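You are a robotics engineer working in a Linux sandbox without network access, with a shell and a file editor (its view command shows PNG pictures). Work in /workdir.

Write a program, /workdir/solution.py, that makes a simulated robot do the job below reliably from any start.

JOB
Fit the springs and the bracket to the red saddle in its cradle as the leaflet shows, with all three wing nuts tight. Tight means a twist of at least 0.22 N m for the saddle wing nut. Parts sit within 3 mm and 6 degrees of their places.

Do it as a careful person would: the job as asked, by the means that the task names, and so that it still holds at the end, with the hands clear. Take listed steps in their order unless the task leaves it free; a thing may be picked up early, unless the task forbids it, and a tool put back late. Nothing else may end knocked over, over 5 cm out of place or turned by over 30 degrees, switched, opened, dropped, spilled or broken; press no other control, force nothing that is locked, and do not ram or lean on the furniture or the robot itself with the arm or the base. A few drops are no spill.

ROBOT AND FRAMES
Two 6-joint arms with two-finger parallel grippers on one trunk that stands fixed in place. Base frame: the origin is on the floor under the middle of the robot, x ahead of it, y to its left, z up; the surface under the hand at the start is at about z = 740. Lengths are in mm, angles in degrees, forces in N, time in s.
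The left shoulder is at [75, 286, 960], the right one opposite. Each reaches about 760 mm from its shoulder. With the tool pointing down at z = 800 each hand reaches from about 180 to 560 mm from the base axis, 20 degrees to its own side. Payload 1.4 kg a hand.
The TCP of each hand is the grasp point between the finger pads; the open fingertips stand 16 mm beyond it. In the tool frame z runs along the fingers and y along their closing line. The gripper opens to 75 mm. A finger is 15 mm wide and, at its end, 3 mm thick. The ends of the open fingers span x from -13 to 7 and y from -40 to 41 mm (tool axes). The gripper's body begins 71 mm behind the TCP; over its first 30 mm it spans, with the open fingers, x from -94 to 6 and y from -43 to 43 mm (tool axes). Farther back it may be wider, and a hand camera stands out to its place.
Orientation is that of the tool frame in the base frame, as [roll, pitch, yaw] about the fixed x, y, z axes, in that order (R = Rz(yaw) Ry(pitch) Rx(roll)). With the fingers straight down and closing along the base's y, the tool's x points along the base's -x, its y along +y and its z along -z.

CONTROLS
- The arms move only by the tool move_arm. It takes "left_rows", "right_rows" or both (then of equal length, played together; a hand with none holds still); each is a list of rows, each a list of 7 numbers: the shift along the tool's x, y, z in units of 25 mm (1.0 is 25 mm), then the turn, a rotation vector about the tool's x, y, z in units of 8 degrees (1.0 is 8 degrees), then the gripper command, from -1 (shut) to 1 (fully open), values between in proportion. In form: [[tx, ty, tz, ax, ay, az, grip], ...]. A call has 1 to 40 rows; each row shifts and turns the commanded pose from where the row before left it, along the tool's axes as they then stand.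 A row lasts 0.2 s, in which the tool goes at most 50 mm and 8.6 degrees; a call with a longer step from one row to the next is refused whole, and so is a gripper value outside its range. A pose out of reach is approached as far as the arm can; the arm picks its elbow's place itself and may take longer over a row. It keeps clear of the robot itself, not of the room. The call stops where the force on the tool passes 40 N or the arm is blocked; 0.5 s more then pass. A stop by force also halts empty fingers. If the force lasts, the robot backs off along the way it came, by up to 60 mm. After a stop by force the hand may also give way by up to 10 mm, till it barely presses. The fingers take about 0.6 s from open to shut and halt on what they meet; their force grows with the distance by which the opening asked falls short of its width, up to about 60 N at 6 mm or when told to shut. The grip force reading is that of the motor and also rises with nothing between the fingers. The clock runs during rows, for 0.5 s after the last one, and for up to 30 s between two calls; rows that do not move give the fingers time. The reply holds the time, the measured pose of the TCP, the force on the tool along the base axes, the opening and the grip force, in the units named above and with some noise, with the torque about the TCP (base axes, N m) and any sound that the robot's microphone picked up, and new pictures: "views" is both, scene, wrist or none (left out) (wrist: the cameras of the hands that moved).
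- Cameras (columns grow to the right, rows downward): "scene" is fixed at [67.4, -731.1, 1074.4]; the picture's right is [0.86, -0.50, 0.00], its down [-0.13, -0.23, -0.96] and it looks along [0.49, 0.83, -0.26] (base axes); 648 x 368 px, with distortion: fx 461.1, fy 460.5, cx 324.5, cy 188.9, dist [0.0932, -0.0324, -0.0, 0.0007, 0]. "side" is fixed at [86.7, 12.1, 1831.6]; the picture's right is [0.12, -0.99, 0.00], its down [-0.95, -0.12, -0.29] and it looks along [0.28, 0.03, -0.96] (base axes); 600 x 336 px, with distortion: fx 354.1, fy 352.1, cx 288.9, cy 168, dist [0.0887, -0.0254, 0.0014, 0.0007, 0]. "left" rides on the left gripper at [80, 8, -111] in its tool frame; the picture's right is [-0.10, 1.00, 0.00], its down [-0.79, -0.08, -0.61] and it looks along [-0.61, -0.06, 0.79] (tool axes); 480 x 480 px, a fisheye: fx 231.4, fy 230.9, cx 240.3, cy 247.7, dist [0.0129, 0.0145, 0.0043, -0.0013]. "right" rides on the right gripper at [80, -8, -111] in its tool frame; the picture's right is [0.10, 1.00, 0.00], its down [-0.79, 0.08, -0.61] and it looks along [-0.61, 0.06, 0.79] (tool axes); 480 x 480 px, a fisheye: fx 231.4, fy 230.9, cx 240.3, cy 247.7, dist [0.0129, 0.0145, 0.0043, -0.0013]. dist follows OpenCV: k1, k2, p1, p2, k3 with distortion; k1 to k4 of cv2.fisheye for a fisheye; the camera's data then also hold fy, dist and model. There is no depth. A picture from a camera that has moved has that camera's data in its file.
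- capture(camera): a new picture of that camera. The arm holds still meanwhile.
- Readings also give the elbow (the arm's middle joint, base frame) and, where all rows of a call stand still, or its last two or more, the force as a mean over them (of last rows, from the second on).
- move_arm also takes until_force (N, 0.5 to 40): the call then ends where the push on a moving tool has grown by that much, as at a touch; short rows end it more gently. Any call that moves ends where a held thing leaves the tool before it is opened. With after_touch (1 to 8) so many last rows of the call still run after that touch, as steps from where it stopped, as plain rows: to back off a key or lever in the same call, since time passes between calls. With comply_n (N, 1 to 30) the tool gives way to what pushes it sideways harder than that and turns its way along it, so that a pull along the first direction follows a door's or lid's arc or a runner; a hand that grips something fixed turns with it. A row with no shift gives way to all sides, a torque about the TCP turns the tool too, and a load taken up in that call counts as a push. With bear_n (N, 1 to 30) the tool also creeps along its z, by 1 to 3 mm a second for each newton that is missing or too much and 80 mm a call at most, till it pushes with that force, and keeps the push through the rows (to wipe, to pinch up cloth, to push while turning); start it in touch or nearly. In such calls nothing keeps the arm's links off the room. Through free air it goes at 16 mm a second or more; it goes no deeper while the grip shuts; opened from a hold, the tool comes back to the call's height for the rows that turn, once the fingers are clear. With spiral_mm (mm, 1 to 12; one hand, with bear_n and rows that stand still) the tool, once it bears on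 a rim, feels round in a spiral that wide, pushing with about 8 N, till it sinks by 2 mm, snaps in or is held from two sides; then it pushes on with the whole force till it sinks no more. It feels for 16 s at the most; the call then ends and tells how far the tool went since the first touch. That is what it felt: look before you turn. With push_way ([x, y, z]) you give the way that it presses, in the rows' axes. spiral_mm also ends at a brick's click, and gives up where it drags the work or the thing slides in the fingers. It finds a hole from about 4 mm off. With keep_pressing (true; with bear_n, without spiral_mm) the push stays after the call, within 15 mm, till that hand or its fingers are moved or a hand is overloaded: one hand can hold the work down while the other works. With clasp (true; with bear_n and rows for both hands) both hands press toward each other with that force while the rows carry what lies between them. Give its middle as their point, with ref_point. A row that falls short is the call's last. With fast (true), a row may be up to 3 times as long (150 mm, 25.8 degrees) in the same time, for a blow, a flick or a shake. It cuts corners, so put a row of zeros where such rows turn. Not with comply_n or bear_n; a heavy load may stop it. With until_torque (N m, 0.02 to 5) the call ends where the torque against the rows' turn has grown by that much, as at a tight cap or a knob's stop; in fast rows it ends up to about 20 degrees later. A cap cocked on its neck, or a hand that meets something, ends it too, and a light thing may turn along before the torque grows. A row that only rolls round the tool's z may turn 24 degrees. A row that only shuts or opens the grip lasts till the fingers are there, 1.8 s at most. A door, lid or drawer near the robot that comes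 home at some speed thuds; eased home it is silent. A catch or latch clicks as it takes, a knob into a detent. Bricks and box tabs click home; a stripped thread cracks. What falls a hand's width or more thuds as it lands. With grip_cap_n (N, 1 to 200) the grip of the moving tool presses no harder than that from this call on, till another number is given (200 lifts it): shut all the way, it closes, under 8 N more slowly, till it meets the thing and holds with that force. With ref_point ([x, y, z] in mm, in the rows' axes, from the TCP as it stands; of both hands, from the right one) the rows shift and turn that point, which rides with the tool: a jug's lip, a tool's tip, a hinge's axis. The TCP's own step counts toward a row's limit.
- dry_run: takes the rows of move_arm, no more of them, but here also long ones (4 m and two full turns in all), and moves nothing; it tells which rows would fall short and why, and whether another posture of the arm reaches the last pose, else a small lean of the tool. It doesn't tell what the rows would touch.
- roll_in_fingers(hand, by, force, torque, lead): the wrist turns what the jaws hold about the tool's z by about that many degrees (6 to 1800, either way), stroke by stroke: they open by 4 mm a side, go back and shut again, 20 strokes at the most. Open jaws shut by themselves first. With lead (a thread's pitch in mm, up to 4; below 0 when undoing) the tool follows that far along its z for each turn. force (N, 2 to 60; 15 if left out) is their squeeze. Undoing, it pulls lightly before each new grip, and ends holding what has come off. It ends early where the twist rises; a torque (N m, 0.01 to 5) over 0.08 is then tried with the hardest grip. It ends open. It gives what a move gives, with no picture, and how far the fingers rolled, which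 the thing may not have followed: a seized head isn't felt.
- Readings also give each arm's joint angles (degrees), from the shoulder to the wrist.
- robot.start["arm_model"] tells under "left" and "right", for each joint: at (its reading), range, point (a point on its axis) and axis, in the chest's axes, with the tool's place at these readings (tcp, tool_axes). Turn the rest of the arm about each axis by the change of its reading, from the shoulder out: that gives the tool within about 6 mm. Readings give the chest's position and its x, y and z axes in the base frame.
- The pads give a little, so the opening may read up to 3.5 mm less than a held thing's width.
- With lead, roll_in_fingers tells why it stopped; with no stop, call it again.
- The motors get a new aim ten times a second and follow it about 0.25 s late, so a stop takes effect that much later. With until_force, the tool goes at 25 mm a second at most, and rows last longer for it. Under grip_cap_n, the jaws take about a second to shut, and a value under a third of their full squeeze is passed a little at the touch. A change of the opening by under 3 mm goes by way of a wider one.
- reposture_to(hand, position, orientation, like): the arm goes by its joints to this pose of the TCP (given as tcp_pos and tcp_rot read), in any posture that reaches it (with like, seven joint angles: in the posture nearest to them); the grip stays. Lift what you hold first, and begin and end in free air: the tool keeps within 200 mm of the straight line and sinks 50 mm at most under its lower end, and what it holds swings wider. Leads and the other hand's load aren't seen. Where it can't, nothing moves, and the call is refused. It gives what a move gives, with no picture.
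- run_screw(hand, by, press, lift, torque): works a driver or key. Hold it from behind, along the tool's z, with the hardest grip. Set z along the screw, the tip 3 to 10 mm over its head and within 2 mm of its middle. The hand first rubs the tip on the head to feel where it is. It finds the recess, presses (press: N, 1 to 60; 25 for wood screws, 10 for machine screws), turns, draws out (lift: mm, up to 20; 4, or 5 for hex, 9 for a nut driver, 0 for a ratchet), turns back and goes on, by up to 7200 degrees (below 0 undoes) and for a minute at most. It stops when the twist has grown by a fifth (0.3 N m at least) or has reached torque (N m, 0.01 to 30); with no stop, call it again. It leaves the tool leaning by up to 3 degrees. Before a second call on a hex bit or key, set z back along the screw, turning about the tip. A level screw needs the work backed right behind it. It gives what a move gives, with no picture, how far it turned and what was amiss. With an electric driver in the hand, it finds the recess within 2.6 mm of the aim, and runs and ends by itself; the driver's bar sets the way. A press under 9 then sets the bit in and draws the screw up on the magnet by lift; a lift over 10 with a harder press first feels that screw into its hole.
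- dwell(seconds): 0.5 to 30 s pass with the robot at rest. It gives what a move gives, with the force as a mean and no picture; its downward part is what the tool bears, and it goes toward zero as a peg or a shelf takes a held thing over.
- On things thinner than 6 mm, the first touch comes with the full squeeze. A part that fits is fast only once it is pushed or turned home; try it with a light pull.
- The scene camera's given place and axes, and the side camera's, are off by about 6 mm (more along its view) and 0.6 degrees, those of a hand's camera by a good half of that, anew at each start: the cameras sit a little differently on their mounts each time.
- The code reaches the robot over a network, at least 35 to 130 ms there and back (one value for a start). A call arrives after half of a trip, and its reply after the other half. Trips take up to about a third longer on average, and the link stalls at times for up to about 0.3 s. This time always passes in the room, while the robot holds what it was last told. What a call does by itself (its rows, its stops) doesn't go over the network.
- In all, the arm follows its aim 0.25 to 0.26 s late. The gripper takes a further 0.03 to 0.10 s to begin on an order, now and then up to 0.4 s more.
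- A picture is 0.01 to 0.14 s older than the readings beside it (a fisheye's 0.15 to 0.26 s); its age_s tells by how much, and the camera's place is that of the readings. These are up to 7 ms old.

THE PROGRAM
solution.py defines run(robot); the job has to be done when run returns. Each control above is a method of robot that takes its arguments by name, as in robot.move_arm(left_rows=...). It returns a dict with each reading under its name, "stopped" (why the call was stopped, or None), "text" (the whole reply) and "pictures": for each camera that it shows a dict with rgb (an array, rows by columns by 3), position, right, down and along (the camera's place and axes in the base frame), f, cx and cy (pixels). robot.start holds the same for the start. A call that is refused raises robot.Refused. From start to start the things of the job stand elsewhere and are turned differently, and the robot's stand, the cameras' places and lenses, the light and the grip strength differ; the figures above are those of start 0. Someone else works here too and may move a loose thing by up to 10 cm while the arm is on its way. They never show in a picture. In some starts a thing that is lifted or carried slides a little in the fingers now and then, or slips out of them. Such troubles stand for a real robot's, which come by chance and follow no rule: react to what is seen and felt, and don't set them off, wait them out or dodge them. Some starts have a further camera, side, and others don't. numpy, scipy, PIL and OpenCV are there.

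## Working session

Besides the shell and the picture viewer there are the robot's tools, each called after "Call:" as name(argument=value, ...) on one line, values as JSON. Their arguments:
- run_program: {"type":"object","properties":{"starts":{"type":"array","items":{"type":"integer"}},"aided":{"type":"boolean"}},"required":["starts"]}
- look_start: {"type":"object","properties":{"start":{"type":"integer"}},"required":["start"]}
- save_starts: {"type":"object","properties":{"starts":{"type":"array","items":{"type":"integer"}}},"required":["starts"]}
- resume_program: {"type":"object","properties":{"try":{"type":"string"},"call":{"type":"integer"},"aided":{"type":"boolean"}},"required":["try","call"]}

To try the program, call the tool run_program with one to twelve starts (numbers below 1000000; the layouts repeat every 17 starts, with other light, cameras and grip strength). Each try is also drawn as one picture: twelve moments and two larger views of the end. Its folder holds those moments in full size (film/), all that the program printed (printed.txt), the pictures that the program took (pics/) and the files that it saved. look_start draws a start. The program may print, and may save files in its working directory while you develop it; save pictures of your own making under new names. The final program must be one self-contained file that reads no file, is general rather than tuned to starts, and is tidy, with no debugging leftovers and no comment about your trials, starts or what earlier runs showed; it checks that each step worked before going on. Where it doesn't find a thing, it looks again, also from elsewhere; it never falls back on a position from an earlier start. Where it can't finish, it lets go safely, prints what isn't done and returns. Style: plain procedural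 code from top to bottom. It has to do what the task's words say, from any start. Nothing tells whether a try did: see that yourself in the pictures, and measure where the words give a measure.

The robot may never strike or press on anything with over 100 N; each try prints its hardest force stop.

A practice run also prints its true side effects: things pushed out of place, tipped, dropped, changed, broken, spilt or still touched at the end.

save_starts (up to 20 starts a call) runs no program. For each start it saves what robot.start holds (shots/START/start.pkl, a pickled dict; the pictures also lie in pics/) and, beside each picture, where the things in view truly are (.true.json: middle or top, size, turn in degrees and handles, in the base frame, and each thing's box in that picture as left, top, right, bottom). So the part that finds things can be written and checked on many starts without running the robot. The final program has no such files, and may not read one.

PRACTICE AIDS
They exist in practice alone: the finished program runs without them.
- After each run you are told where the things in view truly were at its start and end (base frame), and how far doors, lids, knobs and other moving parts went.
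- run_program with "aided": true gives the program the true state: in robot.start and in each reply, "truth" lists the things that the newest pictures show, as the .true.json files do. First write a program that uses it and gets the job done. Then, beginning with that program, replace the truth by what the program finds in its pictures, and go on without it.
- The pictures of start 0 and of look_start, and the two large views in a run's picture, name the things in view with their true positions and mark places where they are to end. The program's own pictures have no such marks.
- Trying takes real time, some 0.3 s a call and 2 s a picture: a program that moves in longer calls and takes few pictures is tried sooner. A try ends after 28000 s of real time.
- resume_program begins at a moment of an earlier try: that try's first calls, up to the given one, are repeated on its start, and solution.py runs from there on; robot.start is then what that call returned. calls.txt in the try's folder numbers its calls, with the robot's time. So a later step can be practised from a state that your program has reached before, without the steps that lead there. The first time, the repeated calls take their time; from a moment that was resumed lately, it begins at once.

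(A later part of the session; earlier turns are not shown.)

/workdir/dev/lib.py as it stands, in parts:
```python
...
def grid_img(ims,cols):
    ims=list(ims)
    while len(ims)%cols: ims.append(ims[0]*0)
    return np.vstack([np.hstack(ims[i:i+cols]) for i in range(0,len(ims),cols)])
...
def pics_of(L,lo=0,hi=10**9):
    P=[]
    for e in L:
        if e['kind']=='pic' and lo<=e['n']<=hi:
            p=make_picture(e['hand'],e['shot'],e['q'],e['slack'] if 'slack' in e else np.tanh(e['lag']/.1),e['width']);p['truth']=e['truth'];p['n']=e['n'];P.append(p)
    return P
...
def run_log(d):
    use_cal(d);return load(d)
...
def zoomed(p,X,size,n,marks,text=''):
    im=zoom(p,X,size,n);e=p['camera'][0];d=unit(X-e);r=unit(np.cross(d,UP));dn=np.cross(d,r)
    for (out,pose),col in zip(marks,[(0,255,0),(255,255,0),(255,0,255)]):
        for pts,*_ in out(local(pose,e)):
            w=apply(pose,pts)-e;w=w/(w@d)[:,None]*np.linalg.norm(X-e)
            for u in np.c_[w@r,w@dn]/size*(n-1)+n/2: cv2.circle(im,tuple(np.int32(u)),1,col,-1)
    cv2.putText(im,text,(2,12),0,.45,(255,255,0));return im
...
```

```bash
cd /workdir; cat src/85_fit.py src/80_handle.py; cat dev/rec.py
```

```text
# ---------------------------------------------------------------- fitting a part to the saddle
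# From one attempt to the next: how far the aim is moved toward the tipped part's low side and across,
# and how much harder a pad or a cup is pressed on the stud.
ATTEMPTS = [(0, 0, 1.2), (0, 0, 0), (0, 0, 2.5), (1, 2.5, 1.2), (1, -2.5, 1.2), (3, 0, 0), (-2.5, 0, 1.2)]


def hidden_by(picture, part):
    """The picture without what this part covers."""
    return dict(picture, open=picture["open"] & ~cv2.dilate(silhouette(picture, part), np.ones((3, 3))))


def see_saddle(pictures, known, spread=(0.8, 0.8, 0.5, 1e-3, 1e-3, 0.25)):
    """The saddle's pose near the known one, from its rim and the studs' ends; it can shift a little in its cradle."""
    pose, support = fit_pose(lambda eye: saddle_outline(eye) + studs_outline(eye), known, pictures, spread, [12, 9, 6, 4, 2, 1.5])
    log('  saddle', pose[0] - known[0], rotvec(pose[1])[2], 'sup', support)
    return pose if support > 0.2 else known


def see_stud(hand, picture):
    """Find the studs anew, as this hand sees them from here past the part that it holds."""
    held = arms[hand]["held"]
    part = {"kind": held["kind"], "pose": compose(picture["tool"], held["hold"])}
    bench["saddle"] = see_saddle([hidden_by(picture, part)], bench["rest"])


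def on_stud(hand, stud, axes, rise, slide=0.0, tip=0.0):
    """The tool's pose with the held part's hole so high over the stud's top, slid toward its low
    side, and tipped by this share of its angle."""
    held = arms[hand]["held"]
    hole, low, by = held["threading"]
    level = stud_top(stud) + axes @ (slide * low - hole) + rise * UP, axes
    return holding(hand, tipped(level, hole, low, tip * by))


def hole_offset(hand, stud):
    return apply(tool_pose(hand), working_point(hand)) - stud_top(stud)


def over_stud(hand, stud, depth, aside=7.5):
    """Whether the held part's hole is more than so deep under the stud's top, and less than so far beside it."""
    offset = hole_offset(hand, stud)
    return offset[2] < -depth and np.linalg.norm(offset[:2]) < aside


def catch_stud(robot, hand, stud, at, depth, tip=0.0):
    """Land the tipped part on the stud and wiggle it along till the stud meets the low side of its
    hole; then level it and let it sink. Returns whether it went down over the stud."""
    kind, firmer = arms[hand]["held"]["kind"], arms[hand]["held"]["firmer"]
    for beside in (LANDING[kind], LANDING[kind] + 3):
        settle(robot, hand, at(11, beside, 1), 3)
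        settle(robot, hand, at(6, beside, 1), 1.2)
        glide(robot, hand, at(-6, beside, 1), 15)
        if hole_offset(hand, stud)[2] < 0.9:
            break
        log('  high', hole_offset(hand, stud))
    landed, back = max(hole_offset(hand, stud)[2], -5), at(0)[0] - at(0, 1)[0]
    log('  landed', hole_offset(hand, stud) @ np.c_[-back, np.cross(back, UP), UP], arms[hand]['force'], 'trim', arms[hand]['trim'])
    rows = np.arange(40)
    sink, slide, tips, pull, wiggle, press = (np.interp(rows, [0, 30, 38, 39], stages) for stages in (
        [2, 2, 6.5, 6.5], [beside, 0, 0, 0], [1, 1, tip, tip], [0.5, 3.8, 2.7, 1.1], [1.9, 1.9, 0.8, 0],
        [1.1 + firmer / 2, 1.1 + firmer, 1.8, 1.8]))
    pushes = np.c_[pull, wiggle * np.sin(1.3 * rows), press] @ [back, np.cross(UP, back), -UP]
    poses = list(map(at, landed - sink, slide, tips))
    follow(robot, hand, poses[:31], pushes[:31])
    log('  pulled in', hole_offset(hand, stud) @ np.c_[-back, np.cross(back, UP), UP], arms[hand]['force'] @ np.c_[-back, np.cross(back, UP), UP], firmer)
    follow(robot, hand, poses[31:], pushes[31:])
    log('  level', hole_offset(hand, stud) @ np.c_[-back, np.cross(back, UP), UP], arms[hand]['force'])
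    if not over_stud(hand, stud, -5, 10):
        return False
    glide(robot, hand, shifted(at(-depth, 0, tip), hole_offset(hand, stud) * [0.5, 0.5, 0]), 15, push=-UP)
    log('  sunk', hole_offset(hand, stud), arms[hand]['force'])
    return over_stud(hand, stud, min(3.5 + height_of(kind), 9))


def rub(robot, hand, home, force):
    """Rub the held part to and fro under a light press, so that it works its way down to its seat."""
    pose = np.r_[home[0][:2], tool_pose(hand)[0][2] - 1], home[1]
    sweeps = np.vstack([np.outer(np.sin(np.linspace(0, 2 * np.pi, 11)[1:]), way) for way in np.eye(3)[:2]])
    follow(robot, hand, [pose] * len(sweeps), force * sweeps - 1.8 * UP)
    log('  rubbed', tool_pose(hand)[0] - home[0], arms[hand]['force'], arms[hand]['width'])


def fit_tube(robot, hand, stud, at):
    """Lower the spring or the spacer round the stud, and rub it onto the pad's boss."""
    seat = SEATS["spring"] - STUD_TOP
    settle(robot, hand, at(5), 2)
    settle(robot, hand, at(seat + 20), 3)
    if not over_stud(hand, stud, 15, 10):
        return False
    settle(robot, hand, at(seat + 12), 1.2)
    glide(robot, hand, at(seat - 1), 25)
    log('  lowered', hole_offset(hand, stud) - seat * UP, arms[hand]['force'], arms[hand]['width'])
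    for _ in range(3):
        rub(robot, hand, at(seat), 3.5)
        if hole_offset(hand, stud)[2] < seat + 0.5:
            break
    return True


def fit_ring(robot, hand, stud, at):
    if not catch_stud(robot, hand, stud, at, 13):
        return False
    kind = arms[hand]["held"]["kind"]
    seat = SEATS[kind] - STUD_TOP
    home = shifted(at(seat - 1), hole_offset(hand, stud) * [0.5, 0.5, 0])
    for force in (1.5, 2.5, 3.5):
        glide(robot, hand, home, 35)
        log('  lowered', hole_offset(hand, stud) - seat * UP, arms[hand]['force'], arms[hand]['width'])
        if hole_offset(hand, stud)[2] < seat + 2:
            break
        rub(robot, hand, home, force)
    return over_stud(hand, stud, 3.5 + height_of(kind))


def fit_bracket(robot, hand, stud, at):
    """Catch the nose stud, then swing the bracket about it till the rear holes drop over theirs."""
    seat = SEATS["bracket"] - STUD_TOP
    if not catch_stud(robot, hand, stud, at, -seat, 0.42):
        return False
    offset, back = hole_offset(hand, stud) * [0.5, 0.5, 0], at(0)[0] - at(0, 1)[0]

    def swung(tip, by):
        return turned(shifted(at(seat, 0, tip), offset), by * UP, stud_top(stud))

    for pull, tip in ((1.5, 0.23), (0, 0.17)):
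        swings = [swung(tip, 4 * min(1, 0.4 + t / 2) * np.sin(2 * np.pi * t)) for t in np.linspace(0, 2, 33)]
        follow(robot, hand, [swung(0.32, 0)] + swings, pull * back - UP)
        glide(robot, hand, swung(-0.05, 0), 15, push=-UP)
        holes = apply(held_pose(hand), np.c_[STUDS - POST, np.zeros(3)])
        log('  rear', (holes - [stud_top(i) for i in range(3)]).ravel(), arms[hand]['force'], arms[hand]['torque'])
        if holes[:, 2].max() < stud_top(stud)[2] - 7.5:
            return True
    return False


def fit_nut(robot, hand, stud, at):
    """Press the nut on the stud and give it a part of a turn. It has taken if it holds against a light pull."""
    settle(robot, hand, at(10), 3)
    settle(robot, hand, at(5), 0.8)
    glide(robot, hand, at(-6), 15)
    landed, axis = shifted(tool_pose(hand), -UP), held_pose(hand)[0]
    log('  landed', hole_offset(hand, stud), arms[hand]['force'])
    turn = [turned(landed, -by * UP, axis) for by in np.linspace(0, NUT_START, 12)]
    follow(robot, hand, turn, -2.5 * UP)
    pressed = tool_pose(hand)
    log('  turned', hole_offset(hand, stud), arms[hand]['force'], arms[hand]['torque'])
    glide(robot, hand, shifted(pressed, 11 * UP), 15)
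    taken = arms[hand]["force"][2] < -3
    log('  pulled', tool_pose(hand)[0][2] - pressed[0][2], arms[hand]['force'])
    glide(robot, hand, pressed, 15)
    if not taken:
        follow(robot, hand, turn[::-1])
    return taken


def in_seat(kind, stud, yaw):
    """A part as it sits when it has been put on the stud."""
    place = np.r_[POST if kind == "bracket" else STUDS[stud], STUD_TOP if kind == "nut" else SEATS[kind]]
    axes = bench["rest"][1] if kind == "bracket" else rot(yaw * UP)
    return {"kind": kind, "pose": (apply(bench["rest"], place), axes), "stud": stud}


def seated(part, pictures):
    """How clearly the pictures show the part in its seat, and not riding beside and above it; 1 is clear enough."""
    kind, seat = part["kind"], part["pose"]
    outline = partial(part_outline, kind)
    if kind in ("spring", "spacer"):
        shifts = np.array([by * (way + UP) for by in (0, 1, 3.5, 5, 6.5) for way in circle(1 + int(6 * by))])
        match, near = edge_match(outline, seat, pictures, shifts), shifts[:, 2] < 2
        log('  seat', kind, 'match', match[near].max(), match[~near].max(), true_miss(kind, seat))
        return min(match[near].max() / 0.33, 1.16 + 4 * (match[near].max() - match[~near].max()))
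    spin, tilt_allowed = (5, 2) if kind == "bracket" else (1e-3, 6)
    support_needed = 0.28 if kind in ("pad", "bracket") else 0.42
    pose, support = fit_pose(outline, seat, pictures, [2, 2, 2, 3, 3, spin], [4, 3, 2, 1.5])
    off, tilt = pose[0] - seat[0], angle(pose[1][:, 2], UP)
    log('  seat', kind, off, 'tilt', tilt, 'sup', support, true_miss(kind, seat))
    return min(support / support_needed, 2 - max(np.linalg.norm(off[:2]) / 3, off[2] / 3, tilt / tilt_allowed))


def see_fitted(robot, hand, part):
    """Look at a fitted part and the saddle from two sides. Returns how clearly the part is seated."""
    map_obstacles(wary=True)
    pictures = look_round(robot, hand, np.maximum(middle(part), [-np.inf, -np.inf, 790]), 2)
    position, axes = see_saddle(pictures, bench["home"], [2, 2, 1, 1e-3, 1e-3, 0.7])
    rest = bench["saddle"] = bench["rest"] = position * [1, 1, 0], axes
    for picture in pictures:
        picture["camera"] = compose(compose(rest, invert(see_saddle([picture], rest))), picture["camera"])
    part.update(in_seat(part["kind"], part["stud"], yaw_of(part["pose"])))
    return seated(part, pictures)


def take_back(robot, hand, held, tool, rise):
    """Grip a part again where the fingers let it go. Returns whether it was there."""
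    if travel(robot, hand, posture(hand, shifted(tool, rise * UP)), held["opening"]):
        reach_down(robot, hand, tool, 0)
        arms[hand]["held"] = held
        if still_held(hand):
            return True
        let_go(robot, hand, held["opening"], rise)
    return False


def put_on(robot, hand, stud):
    """Fit the held part on its stud. If that fails, the part ends on the bench and the hand empty."""
    held, clarity_needed = arms[hand]["held"], 1.0
    kind = held["kind"]
    fit = {"spring": fit_tube, "spacer": fit_tube, "bracket": fit_bracket, "nut": fit_nut}.get(kind, fit_ring)
    map_obstacles(stud_top(stud))
    score, (_, axes) = fitting(hand, kind, held["hold"], held["opening"], stud)
    map_obstacles()
    held["threading"] = threading(kind, held["hold"])
    log('PUT ON', kind, stud, score, posture(hand, on_stud(hand, stud, axes, 0)))
    ready = np.isfinite(score) and carry(robot, hand, on_stud(hand, stud, axes, 28))
    low = axes @ held["threading"][1]
    for along, across, firmer in ATTEMPTS if ready else ():
        aside, held["firmer"] = along * low + across * np.cross(UP, low), firmer * (kind in ("pad", "cup"))
        glide(robot, hand, on_stud(hand, stud, axes, 17, 0, 1), 60)
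        picture = take_picture(robot, hand)
        if not see_held(hand, picture):
            break
        see_stud(hand, picture)
        axes = bench["saddle"][1] if kind == "bracket" else axes
        if fit(robot, hand, stud, lambda *place: shifted(on_stud(hand, stud, axes, *place), aside)) or not still_held(hand):
            tool, pose = tool_pose(hand), held_pose(hand)
            rise = max(headroom(kind, pose, tool), STUD_TOP + 18 - apply(tool, TIP * UP)[2])
            let_go(robot, hand, held["opening"], rise)
            part = in_seat(kind, stud, yaw_of(pose))
            parts.append(part)
            clarity = see_fitted(robot, hand, part) if kind != "nut" else float(tighten(robot, part) or tighten(robot, part))
            log('FITTED' if clarity >= clarity_needed else 'NOT FITTED', kind, stud, clarity, true_miss(kind, part['pose']))
            again = kind != "nut" and clarity < clarity_needed and take_back(robot, hand, held, tool, rise)
            clarity_needed *= 0.72
            if not again and clarity > clarity_needed:
                return True
            forget(part)
            if not again:
                look_closely(robot, stud_top(stud))
                return False
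        log('  RETRY')
        relax(robot, hand)
        glide(robot, hand, shifted(tool_pose(hand), (18 - hole_offset(hand, stud)[2]) * UP), 30)
    bench["saddle"] = bench["rest"]
    held["level"] = False
    map_obstacles()
    set_down(robot, hand, stud)
    return False


# ---------------------------------------------------------------- tightening a wing nut
# Twists (N m) as the wrist reads them, its own friction included: the most that a free nut needs, the
# one that ends a quick stroke, the one against which a tight nut is still turned on by PROOF degrees,
# and the most that the hand may give.
FREE, SNUG, TIGHT, JAMMED = 0.13, 0.2, 0.36, 0.58
PROOF = 7


def see_wings(robot, hand, place):
    """The direction of the wings of the nut that stands at about this place."""
    pictures, shifts = [take_picture(robot, hand)], level_grid([-5, -5], [6, 6], 0).reshape(-1, 3)
    outline = partial(part_outline, "nut")
    return max(range(0, 180, 4), key=lambda yaw: edge_match(outline, (place, rot(yaw * UP)), pictures, shifts).max())


def pull_tight(robot, hand, axis, most):
    """Twist the gripped nut on in small steps, till it is tight, jams or runs free. Returns the
    greatest twist, and how far the hand turned against that of a tight nut."""
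    start, greatest, borne = tool_pose(hand), 0.0, 0.0
    for by in np.arange(1.5, max(most, 5), 1.5):
        before = tool_pose(hand)[1]
        follow(robot, hand, [turned(start, -by * UP, axis)] * 2)
        twist = arms[hand]["torque"][2]
        greatest = max(greatest, twist)
        borne += (twist > TIGHT) * rotvec(before @ tool_pose(hand)[1].T)[2]
        log('    twist', by, rotvec(tool_pose(hand)[1] @ start[1].T)[2], arms[hand]['torque'], borne, arms[hand]['width'])
        if borne > PROOF or twist > JAMMED or (by > 5 and twist < FREE and greatest < SNUG):
            break
    relax(robot, hand)
    return greatest, borne


def squarely_gripped(hand):
    """Whether the fingers hold a nut by its hub, or by the tips of both wings."""
    return 13.5 < arms[hand]["width"] < 17.5 or 36 < arms[hand]["width"] < 42


def tighten(robot, nut):
    """Run the nut down stroke by stroke and pull it tight. Returns whether it is down and took the twist."""
    stud, plan = nut["stud"], wrenching(nut["stud"])
    log('TIGHTEN', stud, plan)
    if plan is None:
        return False
    hand, tilt, least, greatest = plan
    wings, run_down, setbacks = yaw_of(nut["pose"]), nut.get("run_down", NUT_START), 0
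    twist, unsure = SNUG if "run_down" in nut else 0.0, True

    def place():
        return stud_top(stud) - min(run_down * PITCH / 360, STUD_TOP - SEATS["nut"]) * UP

    def hand_yaw():
        return least + (yaw_of((None, tool_pose(hand)[1] @ pointing(least, tilt).T)) + 90) % 360 - 90

    def sweep(end, step):
        return [over_nut(place(), yaw, tilt) for yaw in np.linspace(hand_yaw(), end, int(abs(end - hand_yaw()) / step) + 2)[1:]]

    def square_to_wings():
        return min(greatest + 16 - (greatest + 16 - wings) % 90, greatest + 4)

    first = over_nut(place(), square_to_wings(), tilt)
    if not any(travel(robot, hand, posture(hand, shifted(first, (HOVER + 5) * UP)), NUT_OPENING) for _ in range(2)):
        return False
    for rise in (12, 2):
        settle(robot, hand, shifted(first, rise * UP), 3)
    for _ in range(50):
        if unsure:
            tracked = wings#DEV
            wings = see_wings(robot, hand, place())
            log('  wings', wings, 'tracked', tracked % 180, 'true', [t['yaw'] % 180 for t in REC.get('now') or [] if 'wing nut' in t['name'] and np.linalg.norm(t['centre'] - place()) < 25], true_miss('nut', (place(), np.eye(3))))
        way_back = sweep(square_to_wings(), 8.2)
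        follow(robot, hand, way_back)
        retrim(hand, way_back[-1])
        width = set_fingers(robot, hand, 0)
        start, borne = hand_yaw(), 0.0
        off = tool_pose(hand)[0] - over_nut(place(), start, tilt)[0]#DEV
        askew = (wings - start - 90 * (width > 28) + 90) % 180 - 90
        if width > 1 and twist < SNUG:
            step = 3 if run_down + start - least > 4.9 * 360 else 8.2
            stopped = not follow(robot, hand, sweep(least, step), -0.5 * UP, until_torque=SNUG)
            twist = SNUG if stopped else arms[hand]["torque"][2]
            log('  stroke', _, 'w', width, arms[hand]['width'], 'askew', askew, 'by', start - hand_yaw(), 'short', hand_yaw() - least, 'turns', (run_down + start - hand_yaw()) / 360, off, arms[hand]['force'], arms[hand]['torque'][2])
        unsure = twist >= SNUG or not squarely_gripped(hand)
        if width > 1 and twist >= SNUG:
            twist, borne = pull_tight(robot, hand, place(), hand_yaw() - least)
        run_down += start - hand_yaw()
        wings = hand_yaw() + 90 * (width > 28) + askew * (abs(askew) < 25)
        tight = borne > PROOF and squarely_gripped(hand) and run_down > 4 * 360
        setbacks += 3 * (width <= 1) + (twist > TIGHT)
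        set_fingers(robot, hand, NUT_OPENING)
        if tight or setbacks > 5 or run_down > 10 * 360:
            break
    glide(robot, hand, shifted(tool_pose(hand), (HOVER + 5) * UP))
    nut.update(pose=(place(), rot(wings * UP)), run_down=run_down)
    bench["saddle"] = bench["rest"]
    take_picture(robot, hand); log('TIGHT' if tight else 'NOT TIGHT', true_miss('nut', nut['pose']))#DEV
    return tight


# ---------------------------------------------------------------- taking a part and setting it down

def spot_part(kind, pose, picture, tilting, held=False):
    """The pose of a part that the picture shows near this one, or None. A nut may have turned, and
    a spring's outline is too blurred to tell small shifts."""
    give, fits = [tilting, tilting, {"nut": 6, "bracket": 3}.get(kind, 1e-3)], []
    for spin in range(-30, 31, 15) if kind == "nut" else [0]:
        found, support = spot(partial(part_outline, kind), (pose[0], pose[1] @ rot(spin * UP)),
                              np.mean(BANDS[kind][1:]) * UP, picture, 8, give, held)
        shift = np.linalg.norm(found[0] - pose[0])
        fits.append((support - 0.002 * abs(spin) - 0.03 * max(shift - 4, 0), shift, found))
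    support, shift, found = max(fits, key=lambda fit: fit[0])
    log('  spot', kind, found[0] - pose[0], rotvec(found[1] @ pose[1].T), 'sup', support, true_miss(kind, found))
    if kind == "spring" and shift < 4:
        return pose if support > 0.18 else None
    return found if support > 0.3 else None


def see_loose(part, picture):
    """Touch up a loose part's place. Returns whether the picture shows it there, or a close look just has."""
    found = spot_part(part["kind"], part["pose"], picture, 1e-3)
    part["pose"] = found or part["pose"]
    return found is not None or part["checked"]


def held_pose(hand):
    return compose(tool_pose(hand), arms[hand]["held"]["hold"])


def holding(hand, pose):
    """The tool's pose when the held part is at this one."""
    return compose(pose, invert(arms[hand]["held"]["hold"]))


def still_held(hand):
    return arms[hand]["width"] > 1 and abs(arms[hand]["width"] + 1 - arms[hand]["held"]["width"]) < 5.5


def see_held(hand, picture):
    """Measure how the part sits in the fingers, where it may have slid. Returns whether it shows there."""
    held = arms[hand]["held"]
    tilting = 1.5 if held["kind"] == "bracket" else 1e-3 if held["level"] else 3
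    found = spot_part(held["kind"], compose(picture["tool"], held["hold"]), picture, tilting, True)
    if found:
        held["hold"] = compose(invert(picture["tool"]), found)
    return found is not None and still_held(hand)


def headroom(kind, pose, tool):
    """How far the tool has to rise for the fingers to be well clear of a part."""
    return max(apply(pose, skin(kind, 5))[:, 2].max() - apply(tool, TIP * UP)[2] + 18, HOVER + 5)


def let_go(robot, hand, opening, rise):
    """Open the fingers where they stand and lift them off."""
    relax(robot, hand)
    arms[hand]["held"] = None
    relax(robot, hand, opening=opening)
    glide(robot, hand, shifted(tool_pose(hand), rise * UP))


def reach_down(robot, hand, tool, press):
    """Lower the open fingers to this pose, if need be till they press on the bench, and shut them."""
    settle(robot, hand, shifted(tool, 15 * UP), 3)
    settle(robot, hand, shifted(tool, 8 * UP), 1.5)
    glide(robot, hand, shifted(tool, -3 * bool(press) * UP), 20)
    if press:
        follow(robot, hand, [shifted(tool, -3 * UP)], -2 * UP)
    log('  down', tool_pose(hand)[0] - tool[0], arms[hand]['force'], 'trim', arms[hand]['trim'])
    relax(robot, hand, -press * UP)
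    set_fingers(robot, hand, 0)


def take(robot, part, grip):
    """Pick a part up. If that fails, the hand ends empty and the part is looked for again."""
    hand, from_part = grip["hand"], compose(invert(part["pose"]), grip["tool"])
    rise = headroom(part["kind"], part["pose"], grip["tool"])
    if not travel(robot, hand, posture(hand, shifted(grip["tool"], rise * UP)), grip["opening"]):
        failed_grips.append(grip["tool"])
    elif see_loose(part, take_picture(robot, hand)):
        tool = compose(part["pose"], from_part)
        tool = tool if joint_room(hand, stack([tool]))[0] > 0 else grip["tool"]
        reach_down(robot, hand, tool, grip["press"])
        log('  shut', arms[hand]['width'], grip['width'], tool_pose(hand)[0] - tool[0], arms[hand]['force'])
        position, axes = compose(invert(tool_pose(hand)), compose(tool, grip["hold"]))
        hold = np.array([position[0], grip["hold"][0][1], position[2]]), axes
        arms[hand]["held"] = dict(grip, kind=part["kind"], hold=hold, tool=tool, level=stands_level(part))
        if still_held(hand):
            glide(robot, hand, shifted(tool, HOVER * UP))
            log('  lifted', tool_pose(hand)[0] - tool[0], arms[hand]['force'], arms[hand]['width'])
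            arms[hand]["held"]["level"] &= see_held(hand, take_picture(robot, hand))
            if still_held(hand) and tool_pose(hand)[0][2] > tool[0][2] + HOVER / 3:
                forget(part)
                map_obstacles()
                return True
            if arms[hand]["width"] > 1:
                glide(robot, hand, tool, 20)
        failed_grips.append(tool)
        let_go(robot, hand, max(grip["opening"], arms[hand]["width"] + 6), rise)
    look_again(robot, part)
    return False


def lose(robot, hand):
    """The part has left the fingers: look for it under the hand."""
    log('LOST')
    place = held_pose(hand)[0]
    let_go(robot, hand, arms[hand]["held"]["opening"], max(STUD_TOP + 15 - place[2], 5))
    look_closely(robot, place)


def carry(robot, hand, tool):
    """Take the held part through free air. Returns whether it is still in the fingers."""
    for _ in range(2):
        if travel(robot, hand, posture(hand, tool)) or not still_held(hand):
            break
    return still_held(hand)


def set_down(robot, hand, stud):
    """Stand the held part on the bench within easy reach, or else put it back where it was."""
    held = arms[hand]["held"]
    kind = held["kind"]
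    if not still_held(hand):
        return lose(robot, hand)
    tool = staging(kind, [held], stud)[2] or held["tool"]
    log('SET DOWN', kind, tool[0], posture(hand, tool))
    if not carry(robot, hand, shifted(tool, HOVER * UP)):
        return lose(robot, hand)
    glide(robot, hand, shifted(tool, 7 * UP))
    glide(robot, hand, shifted(tool, -3 * UP), 20)
    part = {"kind": kind, "pose": held_pose(hand), "support": 1.0, "checked": False}
    log('  set', part['pose'][0], tilt_of(part), arms[hand]['force'])
    let_go(robot, hand, held["opening"], headroom(kind, part["pose"], tool))
    if angle(part["pose"][1][:, 2], UP) < 8 and held["level"]:
        parts.append(dict(part, pose=toppled(kind, part["pose"], height_at(part["pose"][0]))))
        return map_obstacles()
    return look_closely(robot, middle(part))


def rake(robot, part, hand, tool, way):
    """Drag a part toward the arm with the shut fingertips."""
    log('RAKE', part['kind'], middle(part), posture(hand, tool), apply(tool, TIP * UP) - middle(part), 'tilt', angle(tool[1][:, 2], -UP))
    failed_grips.append(tool)
    if travel(robot, hand, posture(hand, shifted(tool, (HOVER + 3) * UP))):
        set_fingers(robot, hand, 0)
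        settle(robot, hand, shifted(tool, 15 * UP), 2)
        glide(robot, hand, tool, 15)
        log('  landed', tool_pose(hand)[0] - tool[0], arms[hand]['force'])
        take_picture(robot, hand)#DEV
        follow(robot, hand, straight(tool, shifted(tool, RAKE * way), 20), -3 * UP)
        log('  raked', tool_pose(hand)[0] - tool[0], arms[hand]['force'])
        take_picture(robot, hand)#DEV
        let_go(robot, hand, 0, HOVER + 10)
    forget(part)
    look_closely(robot, middle(part) + 0.6 * RAKE * way)


# dev recorder: wraps the robot, logs every call to log.pkl (append mode) and log.txt
import pickle, time, traceback, types
np.set_printoptions(suppress=True, precision=2, linewidth=250)
REC = {'n': 0, 'clock': 0, 'truth': [], 't0': time.time(), 'pics': 0}
LIMIT, STEP_LIMIT, RESUME = 7600, 330, None
def log(*a):
    with open('log.txt', 'a') as f: print('[%d %.0f]' % (REC['n'], REC['clock']), *[('%.2f' % x if isinstance(x, (float, np.floating)) else x) for x in a], file=f)
def dump(**e):
    with open('log.pkl', 'ab') as f: pickle.dump(dict(e, n=REC['n']), f)
def note_truth(T):
    for t in T or []:
        REC['truth'] = [k for k in REC['truth'] if not (k['name'] == t['name'] and np.abs(np.array(k['centre']) - t['centre']).max() < 8)] + [t]
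_take_picture, _play = take_picture, play
def take_picture(robot, hand):
    p = _take_picture(robot, hand); REC['pics'] += 1; p['n'] = REC['n']
    dump(kind='pic', hand=hand, shot=REC['shot'], q=p['q'], slack=p['slack'], width=p['width'], truth=REC['now'], error=arms[hand]['error'].copy())
    return p
def play(robot, hand, path, opening=None, **o):
    r = _play(robot, hand, path, opening, **o)
    dump(kind='move', hand=hand, **{k: arms[hand][k] for k in ('q', 'aim', 'width', 'force', 'torque')})
    return r
def recorded(robot):
    def wrap(name):
        def f(**k):
            if time.time() - REC['t0'] > LIMIT or REC['n'] - REC.get('mark', 0) > STEP_LIMIT: raise TimeoutError('dev cap')
            r = getattr(robot, name)(**k); REC['n'] += 1; REC['last'] = r
            REC['clock'] = r.get('clock', REC['clock'])
            if name == 'capture':
                REC['shot'] = r['pictures'][k['camera']]; REC['now'] = r.get('truth'); note_truth(r.get('truth'))
            elif r.get('stopped'): log('STOPPED', r['stopped'])
            if name not in ('capture', 'dry_run'):
                for l in r['text'].split('\n'):
                    if 'sound' in l or 'thud' in l or 'click' in l or 'crack' in l or 'short' in l: log('TEXT', l)
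            return r
        return f
    note_truth(robot.start.get('truth'))
    return types.SimpleNamespace(start=robot.start, Refused=robot.Refused, **{n: wrap(n) for n in ('move_arm', 'capture', 'dwell', 'roll_in_fingers', 'reposture_to', 'dry_run')})
def run(robot):
    if RESUME: resume(*RESUME)
    try: main(recorded(robot))
    except TimeoutError: log('CAP')
    except Exception: log(traceback.format_exc()); print(traceback.format_exc()[-600:])
    log('END real %.0f s, pics %d, cpu %d s, mem %d MB' % (time.time() - REC['t0'], REC['pics'], time.process_time(), __import__('resource').getrusage(0).ru_maxrss / 1000))
KIND={'rubber pad':'pad','coil spring':'spring','nose spacer':'spacer','spring cup':'cup','saddle bracket':'bracket','saddle washer':'washer','saddle wing nut':'nut'}
def true_miss(kind,pose):
    c=apply(pose,[0,-22.5*(kind=='bracket'),height_of(kind)/2]);T=[t for t in REC.get('now') or [] if KIND.get(t['name'])==kind]
    if not T: return ''
    t=min(T,key=lambda t:np.linalg.norm(t['centre']-c))
    return 'TRUE %s z%d t%d/%.0f'%((t['centre']-c).round().astype(int).tolist(),t['foot_top_z'][0],t['tilt'],tilt_of(dict(kind=kind,pose=pose)))
def checkpoint(todo):
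    REC['mark']=REC['n']
    dump(kind='state',arms=arms,parts=parts,todo=todo,bench={k:bench[k] for k in ('frame','saddle','rest','home')})
def resume(run,n):
    global prepare
    with open(f'/workdir/runs/{run}/log.pkl','rb') as f:
        while True:
            e=pickle.load(f)
            if e['kind']=='state' and e['n']==n: break
    arms.update(e['arms']);parts[:]=e['parts'];STEPS[:]=e['todo'];bench.update({'home':e['bench']['rest'],**e['bench']});map_bench();map_obstacles();REC['n']=REC['mark']=n
    dump(kind='cal', error={h: arms[h]['error'] for h in HANDS}, frame=bench['frame'], saddle=bench['saddle'])
    prepare=lambda robot:True
```

```bash
cd /workdir; export OMP_NUM_THREADS=1 OPENBLAS_NUM_THREADS=1; cat src/30_bench.py; cat > tmp/dbg.py <<'E'
import sys,re;sys.path.insert(0,'dev')
from lib import *
d='019_start281';L=run_log(d)
P=pics_of(L,441,582)
ims=[]
for p in P:
    T=[t for t in p['truth'] if 'cup' in t['name'] and t['centre'][2]<790]
    if T:
        print(p['n'],p['hand'],p['camera'][0].round(),T[0]['centre'],T[0]['tilt'],T[0]['foot_top_z'])
        ims.append(zoomed(p,np.array([584,134,757.]),200,330,[]))
cv2.imwrite('tmp/a.png',grid_img(ims[:12],4))
E
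rm -f tmp/a.png; python tmp/dbg.py
```

```text
# ---------------------------------------------------------------- the saddle and the bench round it
# The saddle's frame lies on the floor under its middle, with the nose toward -y.

TABLE_TOP, BOARD_TOP, CRADLE_TOP, PAN_TOP, RIM_TOP, STUD_TOP = 740.0, 749.0, 752.0, 758.0, 769.0, 822.0
TABLE_FRONT, TABLE_BACK, WALL = -191.0, 318.0, 340.0
SADDLE_CIRCLES = [(60.1, 94.6), (-117.3, 40.1)]
STUDS = np.array([[58.0, 61.5], [-58.0, 61.5], [0.0, -123.5]])
PEGS = [(0, -162)] + [(side * x, y) for x, y in ((45, -130), (103, 59), (43, 152)) for side in (-1, 1)]
# Blocks as (x from, x to, y from, y to, top): the cradle, the parts board and its three ridges.
BLOCKS = [(-111, 111, -178, 178, CRADLE_TOP), (-147, 171, -405, -214, BOARD_TOP)] + [
    (-64, -34, y - 4, y + 4, 757.0) for y in (-373.5, -309.5, -245.5)]
# Room left to the neighbouring jobs, and the leaflets, which lean back from LEAFLET_FOOT.
NEIGHBOURS = [(-45, 5, -549, -499, 815), (-15, 130, -770, -620, 900), (-80, 100, -900, -790, 800),
              (-152, -38, 438, 750, 805), (0, 170, 458, 545, 950), (-35, 450, 600, 750, 1020)]
LEAFLETS, LEAFLET_FOOT = [(-211, 211), (-900, -481)], 128.0
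# The front edge and the top of the plate that the arms stand on, in the robot's frame.
PLINTH_FRONT, PLINTH_TOP = 151.0, 854.0
MAP_LOW, MAP_HIGH = np.array([-480.0, -900.0]), np.array([450.0, 750.0])

bench = {}


def saddle_rim(count=90):
    """Points round the saddle's rim, and their outward directions."""
    (rear, big), (nose, small) = SADDLE_CIRCLES
    lean = np.arcsin((big - small) / (rear - nose))
    back, front = np.linspace(-lean, np.pi + lean, count // 2), np.linspace(np.pi + lean, 2 * np.pi - lean, count // 6)
    share = np.linspace(0, 1, count // 6 + 2)[1:-1]
    turn = np.r_[back, 0 * share + back[-1], front, 0 * share + front[-1]]
    blend = np.r_[0 * back, share, 0 * front + 1, 1 - share]
    outward = np.c_[np.cos(turn), np.sin(turn), 0 * turn]
    centres = np.c_[0 * blend, rear + blend * (nose - rear), 0 * blend + RIM_TOP]
    return centres + outward * (big + blend * (small - big))[:, None], outward


def saddle_outline(eye):
    points, outward = saddle_rim()
    far = (unit(points - eye) * outward).sum(1) > -0.05
    return [(points[far], np.cross(UP, outward[far]), outward[far], "red")]


def map_bench():
    """Height maps of the fixed things, 1 mm a cell, in the saddle's frame: as they are, and a little shrunk."""
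    x, y, heights = np.moveaxis(np.float32(level_grid(MAP_LOW, MAP_HIGH, TABLE_TOP)), 2, 0)
    heights = np.ascontiguousarray(heights)
    heights[(x < TABLE_FRONT) | (x > TABLE_BACK)] = 0
    heights[x > WALL] = 1100
    heights[x + bench["frame"][0][0] < PLINTH_FRONT] = PLINTH_TOP
    for x0, x1, y0, y1, top in BLOCKS + NEIGHBOURS:
        heights[(x >= x0) & (x <= x1) & (y >= y0) & (y <= y1)] = top
    for y0, y1 in LEAFLETS:
        sheet = (x >= LEAFLET_FOOT) & (y >= y0) & (y <= y1)
        heights[sheet] = np.minimum(TABLE_TOP + 4 + 1.72 * (x[sheet] - LEAFLET_FOOT), 1010)
    rim = np.int32(saddle_rim()[0][:, :2] - MAP_LOW + 0.5)[:, ::-1]
    cv2.fillConvexPoly(heights, rim, PAN_TOP)
    cv2.polylines(heights, [rim], True, RIM_TOP, 4)
    for x, y in np.int32(np.array(PEGS) - MAP_LOW):
        cv2.circle(heights, (y, x), 7, RIM_TOP + 1, -1)
    bench.update(heights=heights, ground=cv2.erode(np.maximum(heights, TABLE_TOP), np.ones((5, 5))))


def height_at(points, heights=None):
    cells = np.clip(local(bench["frame"], points)[..., :2], MAP_LOW, MAP_HIGH - 1) - MAP_LOW + 0.5
    return (bench["heights"] if heights is None else heights)[cells[..., 0].astype(int), cells[..., 1].astype(int)]


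def place_shape(polygon, votes, grid, least):
    """The pose on the floor at which the votes are highest within the polygon and lowest round it."""
    step, pose = grid[1, 0, 0] - grid[0, 0, 0], None
    for yaw in range(0, 360, 4):
        shape = np.zeros((81, 81), np.float32)
        cv2.fillPoly(shape, [np.int32((polygon @ rot(yaw * UP)[:2, :2].T)[:, ::-1] / step + 40.5)], 1)
        border = cv2.dilate(shape, np.ones((11, 11))) - shape
        score = cv2.filter2D(np.float32(votes), -1, (shape / shape.sum() - border / border.sum()) / 2)
        if score.max() > least:
            least, pose = score.max(), (grid.reshape(-1, 3)[score.argmax()] * [1, 1, 0], rot(yaw * UP))
    return pose


def find_saddle(pictures):
    """The saddle's rough pose: where its shape best covers the red in the pictures, or None."""
    grid = level_grid([0, -700], [900, 800], RIM_TOP - 8, 5.0)
    votes, seen = 0.0, 0.2
    for picture in pictures:
        pixels = project(picture, grid)
        red, green, blue = np.moveaxis(colours(picture, pixels) + 0.02, 2, 0)
        weight = sample(picture["open"], pixels, cv2.INTER_NEAREST) * unit(grid - picture["camera"][0])[..., 2] ** 2
        votes = votes + 10 * weight * np.where((red > 1.4 * green) & (red * blue > 1.35 * green ** 2), 1, -1)
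        seen = seen + 10 * weight
    return place_shape(saddle_rim()[0][:, :2], votes / seen, grid, 0.4)


446 left [530. 268. 900.] [584.0, 134.0, 757.0] 49 [742.0, 772.0]
448 left [469. 291. 854.] [584.0, 134.0, 757.0] 49 [742.0, 772.0]
450 left [527.  57. 898.] [584.0, 134.0, 757.0] 49 [742.0, 772.0]
452 left [410. 272. 838.] [584.0, 134.0, 757.0] 49 [742.0, 772.0]
455 right [ 314. -312.  977.] [584.0, 134.0, 757.0] 49 [742.0, 772.0]
457 right [ 418. -433.  955.] [584.0, 134.0, 757.0] 49 [742.0, 772.0]
459 right [ 488. -278.  927.] [584.0, 134.0, 757.0] 49 [742.0, 772.0]
461 right [ 504. -136.  902.] [584.0, 134.0, 757.0] 49 [742.0, 772.0]
463 right [ 424. -197.  937.] [584.0, 134.0, 757.0] 49 [742.0, 772.0]
465 right [ 451. -219.  985.] [584.0, 134.0, 757.0] 49 [742.0, 772.0]
467 right [ 331. -169.  979.] [584.0, 134.0, 757.0] 49 [742.0, 772.0]
469 right [287. -88. 941.] [584.0, 134.0, 757.0] 49 [742.0, 772.0]
472 right [ 380. -112.  948.] [584.0, 134.0, 757.0] 49 [742.0, 772.0]
474 right [351. -30. 948.] [584.0, 134.0, 757.0] 49 [742.0, 772.0]
477 left [386. 438. 968.] [584.0, 134.0, 757.0] 49 [742.0, 772.0]
479 left [393. 408. 981.] [584.0, 134.0, 757.0] 49 [742.0, 772.0]
481 left [435. 223. 969.] [584.0, 134.0, 757.0] 49 [742.0, 772.0]
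483 left [382. 227. 921.] [584.0, 134.0, 757.0] 49 [742.0, 772.0]
485 left [303. 196. 954.] [584.0, 134.0, 757.0] 49 [742.0, 772.0]
488 left [432. 131. 978.] [584.0, 134.0, 757.0] 49 [742.0, 772.0]
490 left [307.  52. 941.] [584.0, 134.0, 757.0] 49 [742.0, 772.0]
492 left [385.  69. 944.] [584.0, 134.0, 757.0] 49 [742.0, 772.0]
495 left [396. -22. 918.] [584.0, 134.0, 757.0] 49 [742.0, 772.0]
498 right [ 353. -280.  976.] [584.0, 134.0, 757.0] 49 [742.0, 772.0]
500 right [ 465. -399.  957.] [584.0, 134.0, 757.0] 49 [742.0, 772.0]
502 right [ 521. -245.  878.] [584.0, 134.0, 757.0] 49 [742.0, 772.0]
504 right [ 504. -115.  875.] [584.0, 134.0, 757.0] 49 [742.0, 772.0]
506 right [ 448. -167.  927.] [584.0, 134.0, 757.0] 49 [742.0, 772.0]
508 right [ 451. -189.  979.] [584.0, 134.0, 757.0] 49 [742.0, 772.0]
510 right [ 368. -129.  980.] [584.0, 134.0, 757.0] 49 [742.0, 772.0]
512 right [322. -47. 942.] [584.0, 134.0, 757.0] 49 [742.0, 772.0]
514 right [405. -82. 973.] [584.0, 134.0, 757.0] 49 [742.0, 772.0]
517 right [384.   5. 925.] [584.0, 134.0, 757.0] 49 [742.0, 772.0]
520 left [409. 467. 961.] [584.0, 134.0, 757.0] 49 [742.0, 772.0]
522 left [ 413.  437. 1040.] [584.0, 134.0, 757.0] 49 [742.0, 772.0]
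524 left [476. 262. 969.] [584.0, 134.0, 757.0] 49 [742.0, 772.0]
526 left [453. 251. 941.] [584.0, 134.0, 757.0] 49 [742.0, 772.0]
528 left [342. 230. 956.] [584.0, 134.0, 757.0] 49 [742.0, 772.0]
530 left [446. 172. 975.] [584.0, 134.0, 757.0] 49 [742.0, 772.0]
532 left [343.  88. 945.] [584.0, 134.0, 757.0] 49 [742.0, 772.0]
534 left [416. 100. 945.] [584.0, 134.0, 757.0] 49 [742.0, 772.0]
537 left [350.  -3. 921.] [584.0, 134.0, 757.0] 49 [742.0, 772.0]
540 left [426.   7. 919.] [584.0, 134.0, 757.0] 49 [742.0, 772.0]
544 right [ 273. -343.  976.] [584.0, 134.0, 757.0] 49 [742.0, 772.0]
546 right [ 364. -462.  954.] [584.0, 134.0, 757.0] 49 [742.0, 772.0]
548 right [ 459. -306.  941.] [584.0, 134.0, 757.0] 49 [742.0, 772.0]
550 right [ 488. -162.  904.] [584.0, 134.0, 757.0] 49 [742.0, 772.0]
552 right [ 393. -225.  947.] [584.0, 134.0, 757.0] 49 [742.0, 772.0]
554 right [ 427. -254. 1001.] [584.0, 134.0, 757.0] 49 [742.0, 772.0]
556 right [ 287. -205.  977.] [584.0, 134.0, 757.0] 49 [742.0, 772.0]
558 right [ 243. -128.  939.] [584.0, 134.0, 757.0] 49 [742.0, 772.0]
560 right [ 339. -147.  947.] [584.0, 134.0, 757.0] 49 [742.0, 772.0]
562 right [318. -63. 937.] [584.0, 134.0, 757.0] 49 [742.0, 772.0]
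565 left [361. 409. 976.] [584.0, 134.0, 757.0] 49 [742.0, 772.0]
567 left [350. 375. 981.] [584.0, 134.0, 757.0] 49 [742.0, 772.0]
569 left [395. 187. 970.] [584.0, 134.0, 757.0] 49 [742.0, 772.0]
571 left [345. 202. 919.] [584.0, 134.0, 757.0] 49 [742.0, 772.0]
573 left [265. 163. 954.] [584.0, 134.0, 757.0] 49 [742.0, 772.0]
575 left [395.  92. 977.] [584.0, 134.0, 757.0] 49 [742.0, 772.0]
577 left [348.  42. 921.] [584.0, 134.0, 757.0] 49 [742.0, 772.0]
580 left [366. -52. 916.] [584.0, 134.0, 757.0] 49 [742.0, 772.0]
```

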